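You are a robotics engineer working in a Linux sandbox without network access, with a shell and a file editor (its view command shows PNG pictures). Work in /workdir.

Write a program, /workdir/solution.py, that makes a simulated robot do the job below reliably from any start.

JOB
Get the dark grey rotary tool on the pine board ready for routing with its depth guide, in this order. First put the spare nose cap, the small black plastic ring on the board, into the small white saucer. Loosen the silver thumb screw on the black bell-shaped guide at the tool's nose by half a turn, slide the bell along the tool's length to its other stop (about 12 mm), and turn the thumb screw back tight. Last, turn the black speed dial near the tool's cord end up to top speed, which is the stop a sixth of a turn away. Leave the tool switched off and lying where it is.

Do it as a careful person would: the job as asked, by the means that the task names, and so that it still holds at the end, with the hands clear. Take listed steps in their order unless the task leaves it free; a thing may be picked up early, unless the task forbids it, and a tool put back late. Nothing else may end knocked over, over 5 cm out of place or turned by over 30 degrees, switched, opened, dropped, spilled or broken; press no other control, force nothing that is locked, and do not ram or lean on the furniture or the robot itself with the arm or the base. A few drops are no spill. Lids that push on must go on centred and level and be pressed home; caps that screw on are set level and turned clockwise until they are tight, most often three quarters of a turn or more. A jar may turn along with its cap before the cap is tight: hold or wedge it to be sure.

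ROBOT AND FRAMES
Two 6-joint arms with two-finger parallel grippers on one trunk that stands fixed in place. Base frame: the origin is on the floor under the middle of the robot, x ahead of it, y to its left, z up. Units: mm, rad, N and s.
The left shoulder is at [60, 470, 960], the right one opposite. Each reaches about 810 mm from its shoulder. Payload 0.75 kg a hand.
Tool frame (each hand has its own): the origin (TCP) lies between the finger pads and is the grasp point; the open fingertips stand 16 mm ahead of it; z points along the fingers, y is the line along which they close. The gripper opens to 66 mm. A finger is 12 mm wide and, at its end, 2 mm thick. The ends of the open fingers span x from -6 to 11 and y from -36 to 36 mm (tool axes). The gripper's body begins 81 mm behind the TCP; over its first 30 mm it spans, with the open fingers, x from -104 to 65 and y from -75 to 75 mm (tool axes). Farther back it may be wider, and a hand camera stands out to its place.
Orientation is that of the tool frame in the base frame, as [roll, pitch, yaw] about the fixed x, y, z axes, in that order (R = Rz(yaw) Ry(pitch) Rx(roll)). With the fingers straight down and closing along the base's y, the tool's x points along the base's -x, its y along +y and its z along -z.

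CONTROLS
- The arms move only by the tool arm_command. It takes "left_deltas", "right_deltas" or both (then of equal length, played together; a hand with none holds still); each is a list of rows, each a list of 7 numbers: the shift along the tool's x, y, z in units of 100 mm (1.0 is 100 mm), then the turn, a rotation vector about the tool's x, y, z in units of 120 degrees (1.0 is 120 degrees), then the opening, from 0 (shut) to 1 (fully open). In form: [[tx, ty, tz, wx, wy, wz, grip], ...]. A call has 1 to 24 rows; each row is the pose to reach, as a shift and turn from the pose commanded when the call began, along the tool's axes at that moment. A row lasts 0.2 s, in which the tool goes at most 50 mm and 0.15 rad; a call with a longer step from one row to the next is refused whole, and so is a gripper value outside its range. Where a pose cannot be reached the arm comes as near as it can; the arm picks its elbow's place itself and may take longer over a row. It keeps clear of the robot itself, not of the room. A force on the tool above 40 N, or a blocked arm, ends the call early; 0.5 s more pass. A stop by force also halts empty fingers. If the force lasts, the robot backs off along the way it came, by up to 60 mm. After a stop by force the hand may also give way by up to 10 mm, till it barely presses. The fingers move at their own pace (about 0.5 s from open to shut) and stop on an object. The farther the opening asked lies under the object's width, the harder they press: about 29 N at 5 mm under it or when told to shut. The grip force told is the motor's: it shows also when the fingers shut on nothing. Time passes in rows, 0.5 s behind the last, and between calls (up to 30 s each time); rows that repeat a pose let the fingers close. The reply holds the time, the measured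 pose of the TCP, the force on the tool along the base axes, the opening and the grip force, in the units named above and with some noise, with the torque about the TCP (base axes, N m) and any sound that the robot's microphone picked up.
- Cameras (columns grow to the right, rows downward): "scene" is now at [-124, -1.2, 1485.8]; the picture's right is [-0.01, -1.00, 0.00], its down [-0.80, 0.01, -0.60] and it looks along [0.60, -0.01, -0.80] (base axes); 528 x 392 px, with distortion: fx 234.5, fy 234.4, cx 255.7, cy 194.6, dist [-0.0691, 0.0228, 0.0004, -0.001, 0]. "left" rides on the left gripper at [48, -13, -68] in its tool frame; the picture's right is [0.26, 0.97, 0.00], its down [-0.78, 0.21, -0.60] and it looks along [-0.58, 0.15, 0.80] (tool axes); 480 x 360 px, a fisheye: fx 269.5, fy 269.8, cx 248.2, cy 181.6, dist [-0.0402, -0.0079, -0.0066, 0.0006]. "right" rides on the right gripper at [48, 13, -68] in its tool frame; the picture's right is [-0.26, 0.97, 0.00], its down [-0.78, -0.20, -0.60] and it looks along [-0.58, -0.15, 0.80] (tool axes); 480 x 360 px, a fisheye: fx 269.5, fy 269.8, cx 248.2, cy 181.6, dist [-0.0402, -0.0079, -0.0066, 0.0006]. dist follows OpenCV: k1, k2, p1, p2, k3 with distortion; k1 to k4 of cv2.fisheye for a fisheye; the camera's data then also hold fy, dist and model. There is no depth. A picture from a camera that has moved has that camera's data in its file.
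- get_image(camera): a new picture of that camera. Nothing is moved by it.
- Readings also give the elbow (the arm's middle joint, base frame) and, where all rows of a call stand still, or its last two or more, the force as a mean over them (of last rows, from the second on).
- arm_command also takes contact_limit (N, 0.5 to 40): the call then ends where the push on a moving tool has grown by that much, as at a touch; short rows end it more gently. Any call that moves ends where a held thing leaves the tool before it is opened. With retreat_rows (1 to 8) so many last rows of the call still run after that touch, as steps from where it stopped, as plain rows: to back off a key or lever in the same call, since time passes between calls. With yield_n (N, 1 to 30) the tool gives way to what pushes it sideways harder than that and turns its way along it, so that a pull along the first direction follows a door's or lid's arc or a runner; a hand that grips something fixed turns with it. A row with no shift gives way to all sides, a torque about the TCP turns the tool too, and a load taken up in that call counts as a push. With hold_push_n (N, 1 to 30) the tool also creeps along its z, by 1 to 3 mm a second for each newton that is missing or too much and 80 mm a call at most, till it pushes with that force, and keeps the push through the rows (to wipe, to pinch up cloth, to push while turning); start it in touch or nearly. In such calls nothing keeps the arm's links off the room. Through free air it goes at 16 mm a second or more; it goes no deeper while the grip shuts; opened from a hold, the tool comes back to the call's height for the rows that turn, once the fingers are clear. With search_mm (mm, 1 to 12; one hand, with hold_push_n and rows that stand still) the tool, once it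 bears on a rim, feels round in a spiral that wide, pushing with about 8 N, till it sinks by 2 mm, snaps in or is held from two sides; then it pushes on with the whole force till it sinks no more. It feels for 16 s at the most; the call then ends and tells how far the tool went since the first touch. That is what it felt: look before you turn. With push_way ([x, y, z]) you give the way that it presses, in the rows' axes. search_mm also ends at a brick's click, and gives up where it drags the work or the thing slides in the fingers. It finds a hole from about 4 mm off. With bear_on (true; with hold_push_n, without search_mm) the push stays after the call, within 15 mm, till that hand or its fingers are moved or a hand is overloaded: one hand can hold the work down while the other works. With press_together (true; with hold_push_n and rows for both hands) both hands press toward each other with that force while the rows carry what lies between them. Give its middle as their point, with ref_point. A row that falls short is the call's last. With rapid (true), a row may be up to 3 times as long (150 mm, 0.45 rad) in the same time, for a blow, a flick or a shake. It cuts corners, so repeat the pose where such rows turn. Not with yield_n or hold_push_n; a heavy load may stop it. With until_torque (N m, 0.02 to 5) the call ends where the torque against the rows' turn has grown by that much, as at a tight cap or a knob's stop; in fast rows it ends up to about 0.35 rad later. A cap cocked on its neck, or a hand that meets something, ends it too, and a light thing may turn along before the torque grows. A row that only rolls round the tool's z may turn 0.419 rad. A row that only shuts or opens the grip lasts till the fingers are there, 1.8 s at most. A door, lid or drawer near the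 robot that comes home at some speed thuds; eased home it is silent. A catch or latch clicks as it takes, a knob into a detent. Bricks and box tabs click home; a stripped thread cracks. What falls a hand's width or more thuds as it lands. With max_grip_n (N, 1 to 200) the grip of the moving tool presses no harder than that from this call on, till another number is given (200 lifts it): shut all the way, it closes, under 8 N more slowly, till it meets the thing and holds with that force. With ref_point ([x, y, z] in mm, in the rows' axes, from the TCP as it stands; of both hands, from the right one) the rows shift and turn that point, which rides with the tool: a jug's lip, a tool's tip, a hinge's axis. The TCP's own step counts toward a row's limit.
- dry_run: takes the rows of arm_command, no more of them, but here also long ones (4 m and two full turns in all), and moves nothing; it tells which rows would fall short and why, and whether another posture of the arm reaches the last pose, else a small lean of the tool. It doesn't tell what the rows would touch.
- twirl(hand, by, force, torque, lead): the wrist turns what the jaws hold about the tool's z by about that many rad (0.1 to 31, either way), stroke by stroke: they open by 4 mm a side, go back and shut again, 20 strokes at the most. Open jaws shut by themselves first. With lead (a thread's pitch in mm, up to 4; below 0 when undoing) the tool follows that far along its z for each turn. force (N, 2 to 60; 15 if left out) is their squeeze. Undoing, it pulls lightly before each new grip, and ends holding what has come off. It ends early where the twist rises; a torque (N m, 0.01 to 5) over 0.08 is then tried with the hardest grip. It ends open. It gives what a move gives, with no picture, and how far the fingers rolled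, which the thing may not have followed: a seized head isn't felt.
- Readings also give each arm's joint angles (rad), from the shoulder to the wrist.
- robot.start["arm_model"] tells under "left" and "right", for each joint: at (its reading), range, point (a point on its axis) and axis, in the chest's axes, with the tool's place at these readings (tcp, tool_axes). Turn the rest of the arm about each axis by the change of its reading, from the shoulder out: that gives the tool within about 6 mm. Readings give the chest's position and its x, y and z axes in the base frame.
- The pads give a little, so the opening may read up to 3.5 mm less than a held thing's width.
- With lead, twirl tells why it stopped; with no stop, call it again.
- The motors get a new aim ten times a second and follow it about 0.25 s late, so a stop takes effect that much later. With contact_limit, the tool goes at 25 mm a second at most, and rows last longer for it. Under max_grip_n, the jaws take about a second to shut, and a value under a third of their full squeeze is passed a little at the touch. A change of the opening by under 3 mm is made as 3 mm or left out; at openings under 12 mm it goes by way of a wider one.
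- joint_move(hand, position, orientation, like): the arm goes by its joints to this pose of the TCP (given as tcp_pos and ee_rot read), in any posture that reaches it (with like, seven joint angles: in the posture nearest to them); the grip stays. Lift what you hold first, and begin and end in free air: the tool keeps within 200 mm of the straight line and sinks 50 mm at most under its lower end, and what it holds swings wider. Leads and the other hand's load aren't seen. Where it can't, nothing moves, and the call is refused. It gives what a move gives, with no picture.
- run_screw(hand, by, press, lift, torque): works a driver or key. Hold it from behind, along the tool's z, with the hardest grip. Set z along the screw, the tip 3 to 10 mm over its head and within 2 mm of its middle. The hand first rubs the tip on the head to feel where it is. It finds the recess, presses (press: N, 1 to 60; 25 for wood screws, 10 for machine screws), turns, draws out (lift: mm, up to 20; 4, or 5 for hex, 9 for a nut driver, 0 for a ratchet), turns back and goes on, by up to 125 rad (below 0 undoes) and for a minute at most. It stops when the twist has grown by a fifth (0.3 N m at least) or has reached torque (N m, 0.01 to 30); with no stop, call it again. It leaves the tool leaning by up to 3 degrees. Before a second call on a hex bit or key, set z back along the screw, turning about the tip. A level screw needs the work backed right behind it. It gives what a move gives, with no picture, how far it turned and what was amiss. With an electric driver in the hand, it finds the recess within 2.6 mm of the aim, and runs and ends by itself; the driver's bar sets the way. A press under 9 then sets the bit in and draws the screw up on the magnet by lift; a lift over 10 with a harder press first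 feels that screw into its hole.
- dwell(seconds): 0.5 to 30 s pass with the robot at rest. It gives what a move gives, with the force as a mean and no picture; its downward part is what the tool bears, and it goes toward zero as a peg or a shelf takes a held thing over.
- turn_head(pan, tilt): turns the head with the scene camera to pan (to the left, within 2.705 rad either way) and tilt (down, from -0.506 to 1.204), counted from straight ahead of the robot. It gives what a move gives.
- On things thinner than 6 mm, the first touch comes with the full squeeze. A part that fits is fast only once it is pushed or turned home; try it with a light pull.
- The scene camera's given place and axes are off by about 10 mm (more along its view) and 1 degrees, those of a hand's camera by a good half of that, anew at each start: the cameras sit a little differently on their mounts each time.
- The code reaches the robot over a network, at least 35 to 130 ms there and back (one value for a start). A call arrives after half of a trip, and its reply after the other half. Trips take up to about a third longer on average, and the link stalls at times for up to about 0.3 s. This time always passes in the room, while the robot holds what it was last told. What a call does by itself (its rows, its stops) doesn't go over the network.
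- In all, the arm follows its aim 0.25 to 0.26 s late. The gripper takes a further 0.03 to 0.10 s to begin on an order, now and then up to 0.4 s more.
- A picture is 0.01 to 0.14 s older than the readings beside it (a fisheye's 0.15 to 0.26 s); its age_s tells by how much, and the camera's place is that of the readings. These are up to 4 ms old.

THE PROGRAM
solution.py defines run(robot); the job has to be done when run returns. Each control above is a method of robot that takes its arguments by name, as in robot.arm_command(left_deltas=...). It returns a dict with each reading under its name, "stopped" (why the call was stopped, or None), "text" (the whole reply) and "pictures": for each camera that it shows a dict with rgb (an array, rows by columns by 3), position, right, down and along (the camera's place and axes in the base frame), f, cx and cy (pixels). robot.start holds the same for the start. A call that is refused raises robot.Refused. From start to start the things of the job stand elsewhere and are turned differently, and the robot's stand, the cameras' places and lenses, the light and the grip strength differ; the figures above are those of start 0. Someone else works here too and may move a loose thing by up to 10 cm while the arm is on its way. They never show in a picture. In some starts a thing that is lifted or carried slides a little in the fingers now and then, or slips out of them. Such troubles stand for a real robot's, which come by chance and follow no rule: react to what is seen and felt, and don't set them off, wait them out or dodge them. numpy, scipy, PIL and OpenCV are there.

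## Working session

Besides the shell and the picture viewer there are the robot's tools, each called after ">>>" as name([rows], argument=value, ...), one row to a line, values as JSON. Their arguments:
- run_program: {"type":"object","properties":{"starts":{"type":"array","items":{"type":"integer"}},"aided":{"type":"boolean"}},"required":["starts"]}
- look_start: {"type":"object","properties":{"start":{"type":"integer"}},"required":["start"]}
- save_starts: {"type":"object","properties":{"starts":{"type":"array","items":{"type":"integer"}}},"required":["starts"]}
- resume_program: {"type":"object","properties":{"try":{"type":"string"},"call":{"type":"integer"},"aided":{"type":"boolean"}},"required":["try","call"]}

Start 0 reads:
time_s: 0.0
left_tcp_pos: [308.0, 175.5, 1105.8]
left_ee_rot: [3.133, -0.007, 3.141]
left_contact_force: [-0.2, -0.5, 0.0]
left_moment: [0.05, 0.03, 0.0]
left_finger_gap: 65.9
left_grasp_force: 0.0
left_joint angles: [0.871, 0.11, 0.0, 1.281, 0.0, 1.761, 0.869]
left_elbow: [118.9, 400.0, 1251.9]
right_tcp_pos: [336.4, -109.9, 1042.6]
right_ee_rot: [-3.131, -0.009, 3.141]
right_contact_force: [0.6, 0.6, 0.7]
right_moment: [-0.01, -0.02, 0.01]
right_finger_gap: 65.9
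right_grasp_force: 0.1
right_joint angles: [0.916, 0.346, 0.0, 1.157, 0.0, 1.653, 0.915]
right_elbow: [156.0, -345.2, 1222.0]
chest position: [0.2, -0.0, 960.2]
chest axes: [[1.0, 0.0, 0.0], [0.0, 1.0, 0.0], [0.0, 0.0, 1.0]]
head pan, tilt: [-0.014, 0.929]
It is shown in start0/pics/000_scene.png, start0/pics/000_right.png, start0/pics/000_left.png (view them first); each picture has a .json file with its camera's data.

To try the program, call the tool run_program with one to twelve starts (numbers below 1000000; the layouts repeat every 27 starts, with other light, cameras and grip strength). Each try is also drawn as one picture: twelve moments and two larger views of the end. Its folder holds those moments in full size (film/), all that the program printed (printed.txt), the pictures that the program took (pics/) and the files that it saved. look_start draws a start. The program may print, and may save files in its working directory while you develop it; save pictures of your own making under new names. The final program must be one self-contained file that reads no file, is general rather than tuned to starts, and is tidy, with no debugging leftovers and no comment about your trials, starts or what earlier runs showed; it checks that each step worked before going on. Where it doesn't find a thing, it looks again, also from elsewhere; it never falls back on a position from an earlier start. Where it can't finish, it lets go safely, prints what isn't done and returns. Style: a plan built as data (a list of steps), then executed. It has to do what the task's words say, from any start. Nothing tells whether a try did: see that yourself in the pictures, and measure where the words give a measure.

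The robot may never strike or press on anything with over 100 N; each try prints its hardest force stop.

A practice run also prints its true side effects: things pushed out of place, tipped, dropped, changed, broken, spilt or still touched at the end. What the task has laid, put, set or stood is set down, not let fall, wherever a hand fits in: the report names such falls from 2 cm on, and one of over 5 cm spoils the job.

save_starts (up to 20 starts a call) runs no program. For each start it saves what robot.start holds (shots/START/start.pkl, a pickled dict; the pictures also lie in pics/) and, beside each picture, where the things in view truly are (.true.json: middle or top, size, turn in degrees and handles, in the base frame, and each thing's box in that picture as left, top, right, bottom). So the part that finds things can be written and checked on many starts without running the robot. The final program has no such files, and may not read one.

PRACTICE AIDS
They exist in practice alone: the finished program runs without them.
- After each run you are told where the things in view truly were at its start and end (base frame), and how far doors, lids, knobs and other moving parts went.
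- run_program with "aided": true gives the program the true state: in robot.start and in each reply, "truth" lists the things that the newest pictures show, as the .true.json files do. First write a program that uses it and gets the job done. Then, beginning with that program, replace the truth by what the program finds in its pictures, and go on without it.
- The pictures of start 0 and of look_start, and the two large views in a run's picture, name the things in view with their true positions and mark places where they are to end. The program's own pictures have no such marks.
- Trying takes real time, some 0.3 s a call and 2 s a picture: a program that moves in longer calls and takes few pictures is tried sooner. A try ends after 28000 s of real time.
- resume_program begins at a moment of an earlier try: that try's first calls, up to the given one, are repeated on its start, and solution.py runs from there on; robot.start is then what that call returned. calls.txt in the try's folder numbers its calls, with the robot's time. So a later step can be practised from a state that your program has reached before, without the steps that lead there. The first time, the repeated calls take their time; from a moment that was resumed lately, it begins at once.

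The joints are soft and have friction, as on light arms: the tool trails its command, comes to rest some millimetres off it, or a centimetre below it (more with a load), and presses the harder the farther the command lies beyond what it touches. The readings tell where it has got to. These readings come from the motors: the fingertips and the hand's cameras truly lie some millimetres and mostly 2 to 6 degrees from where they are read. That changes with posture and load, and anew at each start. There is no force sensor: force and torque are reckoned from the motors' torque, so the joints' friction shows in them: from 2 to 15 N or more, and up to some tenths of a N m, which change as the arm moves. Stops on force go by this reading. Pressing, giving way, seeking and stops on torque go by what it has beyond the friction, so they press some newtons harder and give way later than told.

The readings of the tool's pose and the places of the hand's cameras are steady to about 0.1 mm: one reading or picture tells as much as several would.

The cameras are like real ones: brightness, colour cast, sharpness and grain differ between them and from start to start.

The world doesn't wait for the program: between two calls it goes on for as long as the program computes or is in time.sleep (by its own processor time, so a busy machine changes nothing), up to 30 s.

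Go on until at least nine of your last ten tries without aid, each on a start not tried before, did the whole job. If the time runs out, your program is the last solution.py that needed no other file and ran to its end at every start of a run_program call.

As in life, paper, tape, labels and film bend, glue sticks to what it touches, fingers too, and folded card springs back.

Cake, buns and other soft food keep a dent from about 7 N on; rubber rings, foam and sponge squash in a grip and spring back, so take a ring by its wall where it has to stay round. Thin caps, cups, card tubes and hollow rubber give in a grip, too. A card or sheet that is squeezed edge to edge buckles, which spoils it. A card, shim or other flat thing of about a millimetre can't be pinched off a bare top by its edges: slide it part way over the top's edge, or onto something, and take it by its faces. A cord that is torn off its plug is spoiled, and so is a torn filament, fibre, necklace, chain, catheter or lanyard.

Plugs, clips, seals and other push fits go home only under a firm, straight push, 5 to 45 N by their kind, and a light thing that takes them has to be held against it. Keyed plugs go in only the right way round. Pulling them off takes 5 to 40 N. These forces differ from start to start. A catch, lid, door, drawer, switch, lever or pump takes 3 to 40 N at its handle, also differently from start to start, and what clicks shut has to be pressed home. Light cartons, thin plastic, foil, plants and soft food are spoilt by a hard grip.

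```bash
cd /workdir; ls -laR . | head -50; cat start0/pics/*.json; nproc; python3 -V; pip list 2>/dev/null
```

```text
.:
total 16
drwxr-xr-x  4 agent agent 4096 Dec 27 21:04 .
drwxr-xr-x 22 root  root  4096 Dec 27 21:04 ..
drwxr-xr-x  2 agent agent 4096 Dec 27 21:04 pics
drwxr-xr-x  3 agent agent 4096 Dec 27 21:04 start0

./pics:
total 8
drwxr-xr-x 2 agent agent 4096 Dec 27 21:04 .
drwxr-xr-x 4 agent agent 4096 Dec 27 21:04 ..

./start0:
total 12
drwxr-xr-x 3 agent agent 4096 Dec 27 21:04 .
drwxr-xr-x 4 agent agent 4096 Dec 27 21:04 ..
drwxr-xr-x 2 agent agent 4096 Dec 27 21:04 pics

./start0/pics:
total 756
drwxr-xr-x 2 agent agent   4096 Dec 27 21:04 .
drwxr-xr-x 3 agent agent   4096 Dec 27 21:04 ..
-rw-r--r-- 1 agent agent    274 Jan  1  1970 000_left.json
-rw-r--r-- 1 agent agent 257563 Jan  1  1970 000_left.png
-rw-r--r-- 1 agent agent    276 Jan  1  1970 000_right.json
-rw-r--r-- 1 agent agent 222132 Jan  1  1970 000_right.png
-rw-r--r-- 1 agent agent    274 Jan  1  1970 000_scene.json
-rw-r--r-- 1 agent agent 266265 Jan  1  1970 000_scene.png
{"position": [261.4, 162.0, 1174.4], "right": [-0.2554, 0.9668, 0.0096], "down": [0.7806, 0.2003, 0.5922], "along": [0.5706, 0.1588, -0.8057], "f": 269.5, "cx": 248.2, "cy": 181.6, "fy": 269.8, "dist": [-0.0402, -0.0079, -0.0066, 0.0006], "model": "fisheye", "age_s": 0.221}{"position": [290.9, -97.0, 1110.8], "right": [0.2551, 0.9668, -0.0139], "down": [0.7817, -0.1977, 0.5914], "along": [0.5691, -0.1617, -0.8063], "f": 269.5, "cx": 248.2, "cy": 181.6, "fy": 269.8, "dist": [-0.0402, -0.0079, -0.0066, 0.0006], "model": "fisheye", "age_s": 0.185}{"position": [-124.0, -1.2, 1485.8], "right": [-0.0146, -0.9999, 0.0], "down": [-0.8006, 0.0117, -0.5991], "along": [0.5991, -0.0088, -0.8007], "f": 234.5, "cx": 255.7, "cy": 194.6, "fy":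 234.4, "dist": [-0.0691, 0.0228, 0.0004, -0.001, 0], "model": "radial", "age_s": 0.11}2
Python 3.13.15
```

View /workdir/start0/pics/000_scene.png

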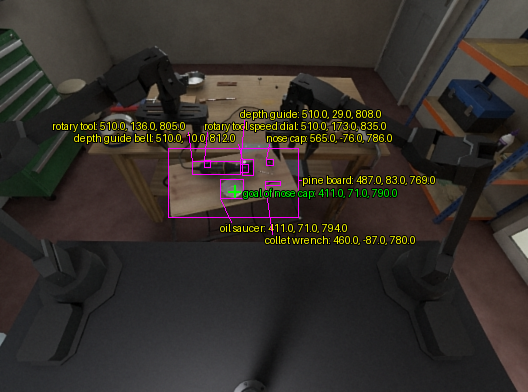

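View /workdir/start0/pics/000_right.png

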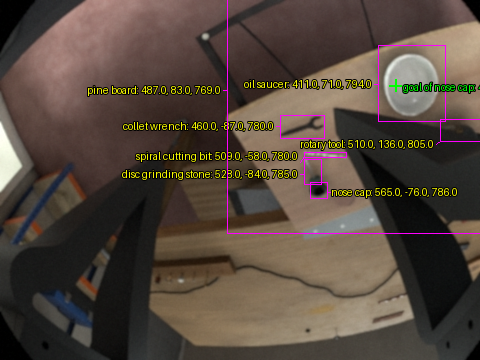

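View /workdir/start0/pics/000_left.png

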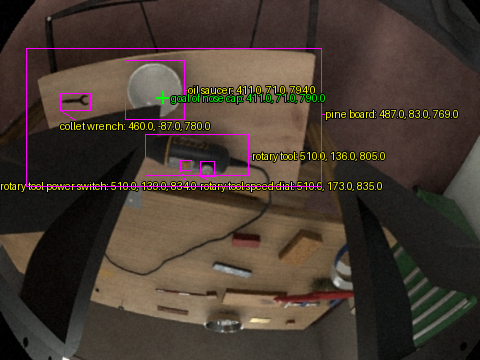

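>>> save_starts(starts=[0,1,2,3,4,5,6,7,8,9,10,11,12,13])

```text
shots/0: start.pkl, pics/000_scene.true.json, pics/000_right.true.json, pics/000_left.true.json
shots/1: start.pkl, pics/000_scene.true.json, pics/000_right.true.json, pics/000_left.true.json
shots/2: start.pkl, pics/000_scene.true.json, pics/000_right.true.json, pics/000_left.true.json
shots/3: start.pkl, pics/000_scene.true.json, pics/000_right.true.json, pics/000_left.true.json
shots/4: start.pkl, pics/000_scene.true.json, pics/000_right.true.json, pics/000_left.true.json
shots/5: start.pkl, pics/000_scene.true.json, pics/000_right.true.json, pics/000_left.true.json
shots/6: start.pkl, pics/000_scene.true.json, pics/000_right.true.json, pics/000_left.true.json
shots/7: start.pkl, pics/000_scene.true.json, pics/000_right.true.json, pics/000_left.true.json
shots/8: start.pkl, pics/000_scene.true.json, pics/000_right.true.json, pics/000_left.true.json
shots/9: start.pkl, pics/000_scene.true.json, pics/000_right.true.json, pics/000_left.true.json
shots/10: start.pkl, pics/000_scene.true.json, pics/000_right.true.json, pics/000_left.true.json
shots/11: start.pkl, pics/000_scene.true.json, pics/000_right.true.json, pics/000_left.true.json
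shots/12: start.pkl, pics/000_scene.true.json, pics/000_right.true.json, pics/000_left.true.json
shots/13: start.pkl, pics/000_scene.true.json, pics/000_right.true.json, pics/000_left.true.json
```

>>> look_start(start=1)

```text
time_s: 0.0
left_tcp_pos: [424.2, 315.8, 1057.1]
left_ee_rot: [3.136, -0.011, 3.14]
left_contact_force: [-0.3, 0.4, 0.6]
left_moment: [-0.04, -0.02, -0.01]
left_finger_gap: 66.0
left_grasp_force: 0.1
left_joint angles: [0.401, 0.131, 0.0, 1.417, -0.002, 1.607, 0.4]
left_elbow: [150.0, 431.9, 1250.1]
right_tcp_pos: [343.8, -83.2, 1014.7]
right_ee_rot: [-3.131, -0.007, -3.14]
right_contact_force: [1.2, 0.6, 0.0]
right_moment: [-0.06, 0.02, 0.01]
right_finger_gap: 66.0
right_grasp_force: 0.0
right_joint angles: [0.937, 0.443, 0.0, 1.098, 0.0, 1.614, 0.935]
right_elbow: [167.9, -323.0, 1204.9]
chest position: [-0.1, -0.1, 959.9]
chest axes: [[1.0, 0.0, 0.0], [0.0, 1.0, 0.0], [0.0, 0.0, 1.0]]
head pan, tilt: [0.393, 1.033]
pictures: runs/002_start1/pics/000_scene.png, runs/002_start1/pics/000_right.png, runs/002_start1/pics/000_left.png
```

>>> save_starts(starts=[14,15,16,17,18,19,20,21,22,23,24,25,26,27,28,54])

```text
shots/14: start.pkl, pics/000_scene.true.json, pics/000_right.true.json, pics/000_left.true.json
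shots/15: start.pkl, pics/000_scene.true.json, pics/000_right.true.json, pics/000_left.true.json
shots/16: start.pkl, pics/000_scene.true.json, pics/000_right.true.json, pics/000_left.true.json
shots/17: start.pkl, pics/000_scene.true.json, pics/000_right.true.json, pics/000_left.true.json
shots/18: start.pkl, pics/000_scene.true.json, pics/000_right.true.json, pics/000_left.true.json
shots/19: start.pkl, pics/000_scene.true.json, pics/000_right.true.json, pics/000_left.true.json
shots/20: start.pkl, pics/000_scene.true.json, pics/000_right.true.json, pics/000_left.true.json
shots/21: start.pkl, pics/000_scene.true.json, pics/000_right.true.json, pics/000_left.true.json
shots/22: start.pkl, pics/000_scene.true.json, pics/000_right.true.json, pics/000_left.true.json
shots/23: start.pkl, pics/000_scene.true.json, pics/000_right.true.json, pics/000_left.true.json
shots/24: start.pkl, pics/000_scene.true.json, pics/000_right.true.json, pics/000_left.true.json
shots/25: start.pkl, pics/000_scene.true.json, pics/000_right.true.json, pics/000_left.true.json
shots/26: start.pkl, pics/000_scene.true.json, pics/000_right.true.json, pics/000_left.true.json
shots/27: start.pkl, pics/000_scene.true.json, pics/000_right.true.json, pics/000_left.true.json
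shots/28: start.pkl, pics/000_scene.true.json, pics/000_right.true.json, pics/000_left.true.json
shots/54: start.pkl, pics/000_scene.true.json, pics/000_right.true.json, pics/000_left.true.json
```

```bash
cd /workdir; cat shots/0/pics/000_scene.true.json; echo; python3 -c "
import pickle
d=pickle.load(open('shots/0/start.pkl','rb'))
for k,v in d.items():
    if k=='pictures':
        for c,p in v.items(): print(c,{a:(b if a!='rgb' else b.shape) for a,b in p.items()})
    else: print(k,repr(v))
"; ls shots/0/pics; python3 -c "import cv2, scipy, numpy; print(cv2.__version__, scipy.__version__, numpy.__version__)"; python3 -c "import matplotlib" ; python3 -c "import torch"; python3 -c "import sklearn"; which gcc cc g++
```

```text
{"time_s": 0.0, "things": [{"name": "nose cap", "centre": [565.0, -76.0, 786.0], "size": [27.0, 29.0, 14.0], "yaw": 90.0, "tilt": 180, "foot_top_z": [779.0, 792.0], "box": [266, 159, 273, 165]}, {"name": "oil saucer", "centre": [411.0, 71.0, 794.0], "size": [85.0, 83.0, 30.0], "yaw": -180.0, "tilt": 0, "foot_top_z": [779.0, 809.0], "box": [220, 179, 243, 198]}, {"name": "depth guide bell", "centre": [510.0, 10.0, 812.0], "moves": "slides", "axis": [0.0, -1.0, 0.03], "now": -0.0, "shut_open": [0.0, 12.0], "box": [242, 159, 253, 175]}, {"name": "rotary tool speed dial", "centre": [510.0, 173.0, 835.0], "handles": [[510.0, 173.0, 835.0]], "moves": "turns", "axis": [0.0, 0.03, 1.0], "pivot": [510.0, 173.0, 834.0], "now": 120.0, "shut_open": [0.0, 180.0], "box": [204, 160, 210, 167]}, {"name": "collet wrench", "centre": [460.0, -87.0, 780.0], "size": [61.0, 20.0, 2.0], "yaw": 99.0, "tilt": 0, "foot_top_z": [779.0, 781.0], "box": [265, 181, 280, 185]}, {"name": "spiral cutting bit", "centre": [509.0, -58.0, 780.0], "size": [3.0, 3.0, 64.0], "yaw": 163.0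, "tilt": 90, "foot_top_z": [779.0, 782.0]}, {"name": "depth guide", "centre": [510.0, 29.0, 808.0], "size": [34.0, 34.0, 31.0], "yaw": -180.0, "tilt": 88, "foot_top_z": [791.0, 826.0], "box": [240, 164, 248, 172]}, {"name": "disc grinding stone", "centre": [528.0, -84.0, 785.0], "size": [20.0, 19.0, 38.0], "yaw": -74.0, "tilt": 76, "foot_top_z": [771.0, 798.0]}, {"name": "rotary tool power switch", "centre": [510.0, 139.0, 834.0], "moves": "slides", "axis": [0.0, -1.0, 0.03], "now": 0.0, "shut_open": [0.0, 13.0]}, {"name": "rotary tool", "centre": [510.0, 136.0, 805.0], "size": [51.0, 51.0, 202.0], "yaw": -180.0, "tilt": 88, "foot_top_z": [777.0, 834.0], "box": [192, 161, 240, 174]}, {"name": "pine board", "centre": [487.0, 83.0, 769.0], "size": [484.0, 247.0, 19.0], "yaw": 104.0, "tilt": 0, "foot_top_z": [760.0, 779.0], "box": [168, 148, 298, 217]}]}
stopped None
text 'time_s: 0.0\nleft_tcp_pos: [308.0, 175.5, 1105.8]\nleft_ee_rot: [3.133, -0.007, 3.141]\nleft_contact_force: [-0.2, -0.5, 0.0]\nleft_moment: [0.05, 0.03, 0.0]\nleft_finger_gap: 65.9\nleft_grasp_force: 0.0\nleft_joint angles: [0.871, 0.11, 0.0, 1.281, 0.0, 1.761, 0.869]\nleft_elbow: [118.9, 400.0, 1251.9]\nright_tcp_pos: [336.4, -109.9, 1042.6]\nright_ee_rot: [-3.131, -0.009, 3.141]\nright_contact_force: [0.6, 0.6, 0.7]\nright_moment: [-0.01, -0.02, 0.01]\nright_finger_gap: 65.9\nright_grasp_force: 0.1\nright_joint angles: [0.916, 0.346, 0.0, 1.157, 0.0, 1.653, 0.915]\nright_elbow: [156.0, -345.2, 1222.0]\nchest position: [0.2, -0.0, 960.2]\nchest axes: [[1.0, 0.0, 0.0], [0.0, 1.0, 0.0], [0.0, 0.0, 1.0]]\nhead pan, tilt: [-0.014, 0.929]'
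time_s 0.0
left_tcp_pos [308.0, 175.5, 1105.8]
left_ee_rot [3.133, -0.007, 3.141]
left_contact_force [-0.2, -0.5, 0.0]
left_moment [0.05, 0.03, 0.0]
left_finger_gap 65.9
left_grasp_force 0.0
left_joint angles [0.871, 0.11, 0.0, 1.281, 0.0, 1.761, 0.869]
left_elbow [118.9, 400.0, 1251.9]
right_tcp_pos [336.4, -109.9, 1042.6]
right_ee_rot [-3.131, -0.009, 3.141]
right_contact_force [0.6, 0.6, 0.7]
right_moment [-0.01, -0.02, 0.01]
right_finger_gap 65.9
right_grasp_force 0.1
right_joint angles [0.916, 0.346, 0.0, 1.157, 0.0, 1.653, 0.915]
right_elbow [156.0, -345.2, 1222.0]
chest position [0.2, -0.0, 960.2]
chest axes [[1.0, 0.0, 0.0], [0.0, 1.0, 0.0], [0.0, 0.0, 1.0]]
head pan, tilt [-0.014, 0.929]
scene {'position': array([-1.2400e+02, -1.2000e+00,  1.4858e+03]), 'right': array([-0.0146, -0.9999,  0.    ]), 'down': array([-0.8006,  0.0117, -0.5991]), 'along': array([ 0.5991, -0.0088, -0.8007]), 'f': 234.5, 'cx': 255.7, 'cy': 194.6, 'fy': 234.4, 'dist': array([-0.0691,  0.0228,  0.0004, -0.001 ,  0.    ]), 'model': 'radial', 'age_s': 0.11, 'rgb': (392, 528, 3)}
right {'position': array([ 290.9,  -97. , 1110.8]), 'right': array([ 0.2551,  0.9668, -0.0139]), 'down': array([ 0.7817, -0.1977,  0.5914]), 'along': array([ 0.5691, -0.1617, -0.8063]), 'f': 269.5, 'cx': 248.2, 'cy': 181.6, 'fy': 269.8, 'dist': array([-0.0402, -0.0079, -0.0066,  0.0006]), 'model': 'fisheye', 'age_s': 0.185, 'rgb': (360, 480, 3)}
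left {'position': array([ 261.4,  162. , 1174.4]), 'right': array([-0.2554,  0.9668,  0.0096]), 'down': array([0.7806, 0.2003, 0.5922]), 'along': array([ 0.5706,  0.1588, -0.8057]), 'f': 269.5, 'cx': 248.2, 'cy': 181.6, 'fy': 269.8, 'dist': array([-0.0402, -0.0079, -0.0066,  0.0006]), 'model': 'fisheye', 'age_s': 0.221, 'rgb': (360, 480, 3)}
arm_model {'left': {'at': [0.87074, 0.10943, 0.0, 1.28142, 0.00017, 1.76174, 0.86952], 'range': [[-3.05433, 3.05433], [-1.81514, 1.22173], [0.0, 0.0], [0.03491, 3.10669], [-3.05433, 3.05433], [-1.8326, 2.19911], [-3.05433, 3.05433]], 'point': [[60.0, 470.0, -48.1], [60.0, 470.0, 0.0], [60.0, 470.0, 0.0], [119.3, 399.7, 291.7], [246.0, 249.2, 327.5], [309.4, 173.9, 345.4], [308.6, 174.8, 240.6]], 'axis': [[0.0, 0.0, -1.0], [0.7648, 0.6442, 0.0], [0.0, 0.0, 0.0], [0.7648, 0.6442, 0.0], [-0.6338, 0.7525, -0.1789], [0.7649, 0.6442, -0.0002], [0.0074, -0.0084, 0.9999]], 'slides': [False, False, False, False, False, False, False], 'tcp': [308.0, 175.6, 145.6], 'tool_axes': [[-1.0, 0.0005, 0.0066], [0.0006, 1.0, 0.0084], [-0.0066, 0.0084, -0.9999]]}, 'right': {'at': [0.91595, 0.3454, 0.0, 1.15768, 0.00035, 1.65265, 0.91438], 'range': [[-3.05433, 3.05433], [-1.81514, 1.22173], [0.0, 0.0], [0.03491, 3.10669], [-3.05433, 3.05433], [-1.8326, 2.19911], [-3.05433, 3.05433]], 'point': [[60.0, -470.0, -48.0], [60.0, -470.0, 0.0], [60.0, -470.0, 0.0], [156.0, -345.0, 262.1], [277.5, -186.7, 275.7], [338.3, -107.6, 282.4], [337.3, -108.8, 177.7]], 'axis': [[0.0, 0.0, 1.0], [-0.7932, 0.609, 0.0], [0.0, 0.0, 0.0], [-0.7932, 0.609, 0.0], [0.6076, 0.7913, 0.0677], [-0.7932, 0.609, 0.0004], [-0.0089, -0.011, -0.9999]], 'slides': [False, False, False, False, False, False, False], 'tcp': [336.6, -109.8, 82.7], 'tool_axes': [[-1.0, -0.0009, 0.0081], [-0.0009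, 0.9999, -0.011], [-0.0081, -0.011, -0.9999]]}}
000_left.json
000_left.png
000_left.true.json
000_right.json
000_right.png
000_right.true.json
000_scene.json
000_scene.png
000_scene.true.json
4.12.0 1.16.1 2.3.5Traceback (most recent call last):
  File "<string>", line 1, in <module>
    import matplotlib
ModuleNotFoundError: No module named 'matplotlib'
Traceback (most recent call last):
  File "<string>", line 1, in <module>
    import torch
ModuleNotFoundError: No module named 'torch'
Traceback (most recent call last):
  File "<string>", line 1, in <module>
    import sklearn
ModuleNotFoundError: No module named 'sklearn'
which: no gcc in (/usr/local/sbin:/usr/local/bin:/usr/sbin:/usr/bin:/sbin:/bin)
which: no cc in (/usr/local/sbin:/usr/local/bin:/usr/sbin:/usr/bin:/sbin:/bin)
which: no g++ in (/usr/local/sbin:/usr/local/bin:/usr/sbin:/usr/bin:/sbin:/bin)
```

```bash
cd /workdir; cat > tab.py <<'E'
import json,glob,pickle,numpy as np
for s in list(range(29))+[54]:
    T={}
    for f in glob.glob(f'shots/{s}/pics/*.true.json'):
        for t in json.load(open(f))['things']: T[t['name']]=t
    d=pickle.load(open(f'shots/{s}/start.pkl','rb'))
    print('==',s,d['head pan, tilt'],d['left_tcp_pos'],d['right_tcp_pos'],d['chest position'])
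    for n in sorted(T):
        t=T[n]
        if n in('spiral cutting bit',): continue
        print('  ',n,t['centre'],t.get('size',''),t.get('yaw',''),t.get('tilt',''),t.get('axis',''),t.get('now',''),t.get('shut_open',''),t.get('foot_top_z',''))
E
python3 tab.py | head -170
```

```text
== 0 [-0.014, 0.929] [308.0, 175.5, 1105.8] [336.4, -109.9, 1042.6] [0.2, -0.0, 960.2]
   collet wrench [460.0, -87.0, 780.0] [61.0, 20.0, 2.0] 99.0 0    [779.0, 781.0]
   depth guide [510.0, 29.0, 808.0] [34.0, 34.0, 31.0] -180.0 88    [791.0, 826.0]
   depth guide bell [510.0, 10.0, 812.0]    [0.0, -1.0, 0.03] -0.0 [0.0, 12.0] 
   disc grinding stone [528.0, -84.0, 785.0] [20.0, 19.0, 38.0] -74.0 76    [771.0, 798.0]
   nose cap [565.0, -76.0, 786.0] [27.0, 29.0, 14.0] 90.0 180    [779.0, 792.0]
   oil saucer [411.0, 71.0, 794.0] [85.0, 83.0, 30.0] -180.0 0    [779.0, 809.0]
   pine board [487.0, 83.0, 769.0] [484.0, 247.0, 19.0] 104.0 0    [760.0, 779.0]
   rotary tool [510.0, 136.0, 805.0] [51.0, 51.0, 202.0] -180.0 88    [777.0, 834.0]
   rotary tool power switch [510.0, 139.0, 834.0]    [0.0, -1.0, 0.03] 0.0 [0.0, 13.0] 
   rotary tool speed dial [510.0, 173.0, 835.0]    [0.0, 0.03, 1.0] 120.0 [0.0, 180.0] 
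== 1 [0.393, 1.033] [424.2, 315.8, 1057.1] [343.8, -83.2, 1014.7] [-0.1, -0.1, 959.9]
   collet wrench [410.0, -37.0, 780.0] [61.0, 20.0, 2.0] 99.0 0    [779.0, 781.0]
   depth guide [460.0, 79.0, 808.0] [34.0, 34.0, 31.0] -180.0 88    [791.0, 826.0]
   depth guide bell [460.0, 60.0, 812.0]    [0.0, -1.0, 0.03] -0.0 [0.0, 12.0] 
   depth guide thumb screw [460.0, 77.0, 838.0]    [0.0, 0.03, 1.0] 0.0 [0.0, 180.0] 
   disc grinding stone [478.0, -34.0, 785.0] [20.0, 19.0, 38.0] -74.0 76    [771.0, 798.0]
   nose cap [515.0, -26.0, 786.0] [27.0, 29.0, 14.0] 90.0 180    [779.0, 792.0]
   oil saucer [348.0, 194.0, 794.0] [85.0, 83.0, 30.0] 69.0 0    [779.0, 809.0]
   pine board [437.0, 133.0, 769.0] [484.0, 247.0, 19.0] 104.0 0    [760.0, 779.0]
   polishing compound block [690.0, 350.0, 771.0] [65.0, 28.0, 22.0] 96.0 0    [760.0, 782.0]
   rotary tool [460.0, 186.0, 805.0] [51.0, 51.0, 202.0] -180.0 88    [777.0, 834.0]
   rotary tool power switch [460.0, 189.0, 834.0]    [0.0, -1.0, 0.03] 0.0 [0.0, 13.0] 
   rotary tool speed dial [460.0, 223.0, 835.0]    [0.0, 0.03, 1.0] 120.0 [0.0, 180.0] 
   sanding block [690.0, 490.0, 775.0] [110.0, 62.0, 30.0] 170.0 0    [760.0, 790.0]
   shaft lock button [460.0, 106.0, 825.0]    [0.0, -0.03, -1.0] -0.0 [0.0, 3.0] 
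== 2 [0.084, 0.899] [313.2, 166.2, 1094.7] [310.5, -170.3, 1091.8] [-0.1, 0.1, 959.8]
   collet wrench [460.0, -137.0, 780.0] [61.0, 20.0, 2.0] 99.0 0    [779.0, 781.0]
   depth guide [510.0, -21.0, 808.0] [34.0, 34.0, 31.0] -180.0 88    [791.0, 826.0]
   depth guide bell [510.0, -40.0, 812.0]    [0.0, -1.0, 0.03] -0.0 [0.0, 12.0] 
   disc grinding stone [528.0, -134.0, 785.0] [20.0, 19.0, 38.0] -74.0 76    [771.0, 798.0]
   nose cap [565.0, -126.0, 786.0] [27.0, 29.0, 14.0] 90.0 180    [779.0, 792.0]
   oil saucer [405.0, 92.0, 794.0] [85.0, 83.0, 30.0] 151.0 0    [779.0, 809.0]
   pine board [487.0, 33.0, 769.0] [484.0, 247.0, 19.0] 104.0 0    [760.0, 779.0]
   rotary tool [510.0, 86.0, 805.0] [51.0, 51.0, 202.0] -180.0 88    [777.0, 834.0]
   rotary tool power switch [510.0, 89.0, 834.0]    [0.0, -1.0, 0.03] 0.0 [0.0, 13.0] 
   rotary tool speed dial [510.0, 123.0, 835.0]    [0.0, 0.03, 1.0] 120.0 [0.0, 180.0] 
== 3 [0.154, 0.716] [270.9, 104.3, 1066.7] [263.5, -121.3, 1081.1] [0.0, -0.1, 960.0]
   depth guide [510.0, 29.0, 808.0] [34.0, 34.0, 31.0] -180.0 88    [791.0, 826.0]
   depth guide bell [510.0, 10.0, 812.0]    [0.0, -1.0, 0.03] -0.0 [0.0, 12.0] 
   depth guide thumb screw [510.0, 27.0, 838.0]    [0.0, 0.03, 1.0] 0.0 [0.0, 180.0] 
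   disc grinding stone [528.0, -84.0, 785.0] [20.0, 19.0, 38.0] -74.0 76    [771.0, 798.0]
   nose cap [565.0, -76.0, 786.0] [27.0, 29.0, 14.0] 90.0 180    [779.0, 792.0]
   oil saucer [439.0, -60.0, 795.0] [85.0, 83.0, 30.0] 169.0 3    [778.0, 813.0]
   pine board [487.0, 83.0, 769.0] [484.0, 247.0, 19.0] 104.0 0    [760.0, 779.0]
   rotary tool [510.0, 136.0, 805.0] [51.0, 51.0, 202.0] -180.0 88    [777.0, 834.0]
   rotary tool power switch [510.0, 139.0, 834.0]    [0.0, -1.0, 0.03] 0.0 [0.0, 13.0] 
   rotary tool speed dial [510.0, 173.0, 835.0]    [0.0, 0.03, 1.0] 120.0 [0.0, 180.0] 
== 4 [-0.134, 0.695] [315.8, 161.5, 1047.1] [332.7, -122.5, 1056.3] [-0.2, 0.0, 960.1]
   collet wrench [460.0, -87.0, 780.0] [61.0, 20.0, 2.0] 99.0 0    [779.0, 781.0]
   depth guide [510.0, 29.0, 808.0] [34.0, 34.0, 31.0] -180.0 88    [791.0, 826.0]
   depth guide bell [510.0, 10.0, 812.0]    [0.0, -1.0, 0.03] -0.0 [0.0, 12.0] 
   disc grinding stone [528.0, -84.0, 785.0] [20.0, 19.0, 38.0] -74.0 76    [771.0, 798.0]
   nose cap [565.0, -76.0, 786.0] [27.0, 29.0, 14.0] 90.0 180    [779.0, 792.0]
   oil saucer [411.0, 139.0, 794.0] [85.0, 83.0, 30.0] -1.0 0    [779.0, 809.0]
   pine board [487.0, 83.0, 769.0] [484.0, 247.0, 19.0] 104.0 0    [760.0, 779.0]
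   rotary tool [510.0, 136.0, 805.0] [51.0, 51.0, 202.0] -180.0 88    [777.0, 834.0]
   rotary tool power switch [510.0, 139.0, 834.0]    [0.0, -1.0, 0.03] 0.0 [0.0, 13.0] 
   rotary tool speed dial [510.0, 173.0, 835.0]    [0.0, 0.03, 1.0] 120.0 [0.0, 180.0] 
== 5 [0.044, 1.021] [328.4, 132.7, 995.6] [341.6, -701.4, 1052.4] [0.1, 0.1, 959.8]
   collet wrench [410.0, -87.0, 780.0] [61.0, 20.0, 2.0] 99.0 0    [779.0, 781.0]
   depth guide bell [460.0, 11.0, 812.0]    [0.0, -1.0, 0.03] -0.0 [0.0, 12.0] 
   disc grinding stone [478.0, -84.0, 785.0] [20.0, 19.0, 38.0] -74.0 76    [771.0, 798.0]
   nose cap [515.0, -76.0, 786.0] [27.0, 29.0, 14.0] 90.0 180    [779.0, 792.0]
   oil saucer [369.0, 29.0, 794.0] [85.0, 83.0, 30.0] 174.0 0    [779.0, 809.0]
   pine board [437.0, 83.0, 769.0] [484.0, 247.0, 19.0] 104.0 0    [760.0, 779.0]
   rotary tool [460.0, 136.0, 805.0] [51.0, 51.0, 202.0] -180.0 88    [777.0, 834.0]
   rotary tool plug [685.0, -550.0, 808.0] [30.0, 36.0, 43.0] 90.0 0    [786.0, 829.0]
   rotary tool power switch [460.0, 139.0, 834.0]    [0.0, -1.0, 0.03] 0.0 [0.0, 13.0] 
   rotary tool speed dial [460.0, 173.0, 835.0]    [0.0, 0.03, 1.0] 120.0 [0.0, 180.0] 
== 6 [-0.106, 1.073] [322.7, 146.7, 1039.8] [364.6, -204.0, 1029.4] [-0.0, 0.0, 960.1]
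   collet wrench [460.0, -137.0, 780.0] [61.0, 20.0, 2.0] 99.0 0    [779.0, 781.0]
   depth guide [510.0, -21.0, 808.0] [34.0, 34.0, 31.0] -180.0 88    [791.0, 826.0]
   depth guide bell [510.0, -40.0, 812.0]    [0.0, -1.0, 0.03] -0.0 [0.0, 12.0] 
   disc grinding stone [528.0, -134.0, 785.0] [20.0, 19.0, 38.0] -74.0 76    [771.0, 798.0]
   nose cap [565.0, -126.0, 786.0] [27.0, 29.0, 14.0] 90.0 180    [779.0, 792.0]
   oil saucer [413.0, 2.0, 794.0] [85.0, 83.0, 30.0] -166.0 0    [779.0, 809.0]
   pine board [487.0, 33.0, 769.0] [484.0, 247.0, 19.0] 104.0 0    [760.0, 779.0]
   rotary tool [510.0, 86.0, 805.0] [51.0, 51.0, 202.0] -180.0 88    [777.0, 834.0]
   rotary tool power switch [510.0, 89.0, 834.0]    [0.0, -1.0, 0.03] 0.0 [0.0, 13.0] 
   rotary tool speed dial [510.0, 123.0, 835.0]    [0.0, 0.03, 1.0] 120.0 [0.0, 180.0] 
== 7 [-0.115, 0.667] [396.6, 281.2, 1029.9] [332.0, -122.9, 995.0] [0.1, 0.1, 960.0]
   collet wrench [460.0, -37.0, 780.0] [61.0, 20.0, 2.0] 99.0 0    [779.0, 781.0]
   depth guide [510.0, 79.0, 808.0] [34.0, 34.0, 31.0] -180.0 88    [791.0, 826.0]
   depth guide bell [510.0, 61.0, 812.0]    [0.0, -1.0, 0.03] -0.0 [0.0, 12.0] 
   disc grinding stone [528.0, -34.0, 785.0] [20.0, 19.0, 38.0] -74.0 76    [771.0, 798.0]
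   nose cap [565.0, -26.0, 786.0] [27.0, 29.0, 14.0] 90.0 180    [779.0, 792.0]
   oil saucer [444.0, 16.0, 794.0] [85.0, 83.0, 30.0] -2.0 1    [778.0, 810.0]
   pine board [487.0, 133.0, 769.0] [484.0, 247.0, 19.0] 104.0 0    [760.0, 779.0]
   polishing compound block [740.0, 350.0, 771.0] [65.0, 28.0, 22.0] 96.0 0    [760.0, 782.0]
   rotary tool [510.0, 186.0, 805.0] [51.0, 51.0, 202.0] -180.0 88    [777.0, 834.0]
   rotary tool power switch [510.0, 189.0, 834.0]    [0.0, -1.0, 0.03] 0.0 [0.0, 13.0] 
   rotary tool speed dial [510.0, 223.0, 835.0]    [0.0, 0.03, 1.0] 120.0 [0.0, 180.0] 
== 8 [-0.229, 0.73] [328.3, 133.0, 1037.5] [317.4, -728.0, 1058.5] [0.1, -0.1, 959.9]
   collet wrench [460.0, -137.0, 780.0] [61.0, 20.0, 2.0] 99.0 0    [779.0, 781.0]
   depth guide [510.0, -21.0, 808.0] [34.0, 34.0, 31.0] -180.0 88    [791.0, 826.0]
   depth guide bell [510.0, -40.0, 812.0]    [0.0, -1.0, 0.03] -0.0 [0.0, 12.0] 
   disc grinding stone [528.0, -134.0, 785.0] [20.0, 19.0, 38.0] -74.0 76    [771.0, 798.0]
   nose cap [565.0, -126.0, 786.0] [27.0, 29.0, 14.0] 90.0 180    [779.0, 792.0]
   oil saucer [425.0, -4.0, 794.0] [85.0, 83.0, 30.0] -94.0 0    [779.0, 809.0]
   pine board [487.0, 33.0, 769.0] [484.0, 247.0, 19.0] 104.0 0    [760.0, 779.0]
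   rotary tool [510.0, 86.0, 805.0] [51.0, 51.0, 202.0] -180.0 88    [777.0, 834.0]
   rotary tool power switch [510.0, 89.0, 834.0]    [0.0, -1.0, 0.03] 0.0 [0.0, 13.0] 
   rotary tool speed dial [510.0, 123.0, 835.0]    [0.0, 0.03, 1.0] 120.0 [0.0, 180.0] 
== 9 [0.168, 0.707] [361.6, 210.3, 1023.4] [330.7, -126.4, 995.0] [0.0, 0.1, 959.9]
   collet wrench [460.0, -87.0, 780.0] [61.0, 20.0, 2.0] 99.0 0    [779.0, 781.0]
   depth guide [510.0, 29.0, 808.0] [34.0, 34.0, 31.0] -180.0 88    [791.0, 826.0]
   depth guide bell [510.0, 11.0, 812.0]    [0.0, -1.0, 0.03] -0.0 [0.0, 12.0] 
   disc grinding stone [528.0, -84.0, 785.0] [20.0, 19.0, 38.0] -74.0 76    [771.0, 798.0]
   nose cap [565.0, -76.0, 786.0] [27.0, 29.0, 14.0] 90.0 180    [779.0, 792.0]
   oil saucer [395.0, 152.0, 794.0] [85.0, 83.0, 30.0] 156.0 0    [779.0, 809.0]
   pine board [487.0, 83.0, 769.0] [484.0, 247.0, 19.0] 104.0 0    [760.0, 779.0]
   rotary tool [510.0, 136.0, 805.0] [51.0, 51.0, 202.0] -180.0 88    [777.0, 834.0]
   rotary tool power switch [510.0, 139.0, 834.0]    [0.0, -1.0, 0.03] 0.0 [0.0, 13.0] 
   rotary tool speed dial [510.0, 173.0, 835.0]    [0.0, 0.03, 1.0] 120.0 [0.0, 180.0] 
== 10 [0.272, 0.955] [455.2, 309.3, 1017.7] [341.7, -92.3, 993.9] [-0.0, 0.0, 960.0]
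   collet wrench [460.0, -37.0, 780.0] [61.0, 20.0, 2.0] 99.0 0    [779.0, 781.0]
   depth guide [510.0, 79.0, 808.0] [34.0, 34.0, 31.0] -180.0 88    [791.0, 826.0]
   depth guide bell [510.0, 60.0, 812.0]    [0.0, -1.0, 0.03] -0.0 [0.0, 12.0] 
   depth guide thumb screw [510.0, 77.0, 838.0]    [0.0, 0.03, 1.0] 0.0 [0.0, 180.0] 
   disc grinding stone [528.0, -34.0, 785.0] [20.0, 19.0, 38.0] -74.0 76    [771.0, 798.0]
   nose cap [565.0, -26.0, 786.0] [27.0, 29.0, 14.0] 90.0 180    [779.0, 792.0]
   oil saucer [424.0, 107.0, 794.0] [85.0, 83.0, 30.0] 174.0 0    [779.0, 809.0]
   pine board [487.0, 133.0, 769.0] [484.0, 247.0, 19.0] 104.0 0    [760.0, 779.0]
   polishing compound block [740.0, 350.0, 771.0] [65.0, 28.0, 22.0] 96.0 0    [760.0, 782.0]
   rotary tool [510.0, 186.0, 805.0] [51.0, 51.0, 202.0] -180.0 88    [777.0, 834.0]
   rotary tool power switch [510.0, 189.0, 834.0]    [0.0, -1.0, 0.03] 0.0 [0.0, 13.0] 
   rotary tool speed dial [510.0, 223.0, 835.0]    [0.0, 0.03, 1.0] 120.0 [0.0, 180.0] 
   sanding block [740.0, 490.0, 775.0] [110.0, 62.0, 30.0] 170.0 0    [760.0, 790.0]
   shaft lock button [510.0, 106.0, 825.0]    [0.0, -0.03, -1.0] -0.0 [0.0, 3.0] 
== 11 [0.309, 0.923] [366.9, 201.3, 1027.1] [281.0, -69.8, 1045.6] [-0.3, -0.0, 960.0]
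   collet wrench [460.0, -87.0, 780.0] [61.0, 20.0, 2.0] 99.0 0    [779.0, 781.0]
   depth guide [510.0, 29.0, 808.0] [34.0, 34.0, 31.0] -180.0 88    [791.0, 826.0]
   depth guide bell [510.0, 10.0, 812.0]    [0.0, -1.0, 0.03] -0.0 [0.0, 12.0] 
   depth guide thumb screw [510.0, 27.0, 838.0]    [0.0, 0.03, 1.0] 0.0 [0.0, 180.0] 
   disc grinding stone [528.0, -84.0, 785.0] [20.0, 19.0, 38.0] -74.0 76    [771.0, 798.0]
   nose cap [565.0, -76.0, 786.0] [27.0, 29.0, 14.0] 90.0 180    [779.0, 792.0]
   oil saucer [413.0, 90.0, 794.0] [85.0, 83.0, 30.0] -139.0 0    [779.0, 809.0]
   pine board [487.0, 83.0, 769.0] [484.0, 247.0, 19.0] 104.0 0    [760.0, 779.0]
   rotary tool [510.0, 136.0, 805.0] [51.0, 51.0, 202.0] -180.0 88    [777.0, 834.0]
   rotary tool power switch [510.0, 139.0, 834.0]    [0.0, -1.0, 0.03] 0.0 [0.0, 13.0] 
   rotary tool speed dial [510.0, 173.0, 835.0]    [0.0, 0.03, 1.0] 120.0 [0.0, 180.0] 
== 12 [0.274, 1.038] [325.1, 140.4, 1035.9] [333.6, -118.5, 1038.9] [0.1, -0.1, 960.0]
   collet wrench [460.0, -87.0, 780.0] [61.0, 20.0, 2.0] 99.0 0    [779.0, 781.0]
   depth guide [510.0, 29.0, 808.0] [34.0, 34.0, 31.0] -180.0 88    [791.0, 826.0]
   depth guide bell [510.0, 11.0, 812.0]    [0.0, -1.0, 0.03] -0.0 [0.0, 12.0] 
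   disc grinding stone [528.0, -84.0, 785.0] [20.0, 19.0, 38.0] -74.0 76    [771.0, 798.0]
   nose cap [565.0, -76.0, 786.0] [27.0, 29.0, 14.0] 90.0 180    [779.0, 792.0]
   oil saucer [412.0, 87.0, 794.0] [85.0, 83.0, 30.0] -102.0 0    [779.0, 809.0]
   pine board [487.0, 83.0, 769.0] [484.0, 247.0, 19.0] 104.0 0    [760.0, 779.0]
   rotary tool [510.0, 136.0, 805.0] [51.0, 51.0, 202.0] -180.0 88    [777.0, 834.0]
   rotary tool power switch [510.0, 139.0, 834.0]    [0.0, -1.0, 0.03] 0.0 [0.0, 13.0] 
   rotary tool speed dial [510.0, 173.0, 835.0]    [0.0, 0.03, 1.0] 120.0 [0.0, 180.0] 
== 13 [0.183, 0.707] [341.3, 95.0, 1042.3] [370.0, -195.1, 1028.1] [-0.0, 0.0, 960.0]
   collet wrench [460.0, -137.0, 780.0] [61.0, 20.0, 2.0] 99.0 0    [779.0, 781.0]
   depth guide [510.0, -21.0, 808.0] [34.0, 34.0, 31.0] -180.0 88    [791.0, 826.0]
   depth guide bell [510.0, -40.0, 812.0]    [0.0, -1.0, 0.03] -0.0 [0.0, 12.0] 
   disc grinding stone [528.0, -134.0, 785.0] [20.0, 19.0, 38.0] -74.0 76    [771.0, 798.0]
   nose cap [565.0, -126.0, 786.0] [27.0, 29.0, 14.0] 90.0 180    [779.0, 792.0]
   oil saucer [421.0, 2.0, 794.0] [85.0, 83.0, 30.0] -76.0 0    [779.0, 809.0]
   pine board [487.0, 33.0, 769.0] [484.0, 247.0, 19.0] 104.0 0    [760.0, 779.0]
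   rotary tool [510.0, 86.0, 805.0] [51.0, 51.0, 202.0] -180.0 88    [777.0, 834.0]
   rotary tool power switch [510.0, 89.0, 834.0]    [0.0, -1.0, 0.03] 0.0 [0.0, 13.0] 
   rotary tool speed dial [510.0, 123.0, 835.0]    [0.0, 0.03, 1.0] 120.0 [0.0, 180.0] 
== 14 [0.225, 0.991] [316.3, 158.9, 1041.0] [336.4, -110.8, 1020.9] [-0.2, 0.2, 959.9]
   collet wrench [460.0, -87.0, 780.0] [61.0, 20.0, 2.0] 99.0 0    [779.0, 781.0]
   depth guide [510.0, 29.0, 808.0] [34.0, 34.0, 31.0] -180.0 88    [791.0, 826.0]
   depth guide bell [510.0, 10.0, 812.0]    [0.0, -1.0, 0.03] -0.0 [0.0, 12.0] 
   disc grinding stone [528.0, -84.0, 785.0] [20.0, 19.0, 38.0] -74.0 76    [771.0, 798.0]
   nose cap [565.0, -76.0, 786.0] [27.0, 29.0, 14.0] 90.0 180    [779.0, 792.0]Traceback (most recent call last):
  File "/workdir/tab.py", line 7, in <module>
    print('==',s,d['head pan, tilt'],d['left_tcp_pos'],d['right_tcp_pos'],d['chest position'])
    ~~~~~^^^^^^^^^^^^^^^^^^^^^^^^^^^^^^^^^^^^^^^^^^^^^^^^^^^^^^^^^^^^^^^^^^^^^^^^^^^^^^^^^^^^^
BrokenPipeError: [Errno 32] Broken pipe
```

```bash
cd /workdir; mkdir -p v; python3 -c "
import pickle,cv2,numpy as np
ims=[]
for s in range(9):
    d=pickle.load(open(f'shots/{s}/start.pkl','rb'))
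    ims.append(d['pictures']['scene']['rgb'][:,:,::-1])
cv2.imwrite('v/a.png',np.vstack([np.hstack(ims[i*3:i*3+3]) for i in range(3)]))
"
```

```text
(no output)
```

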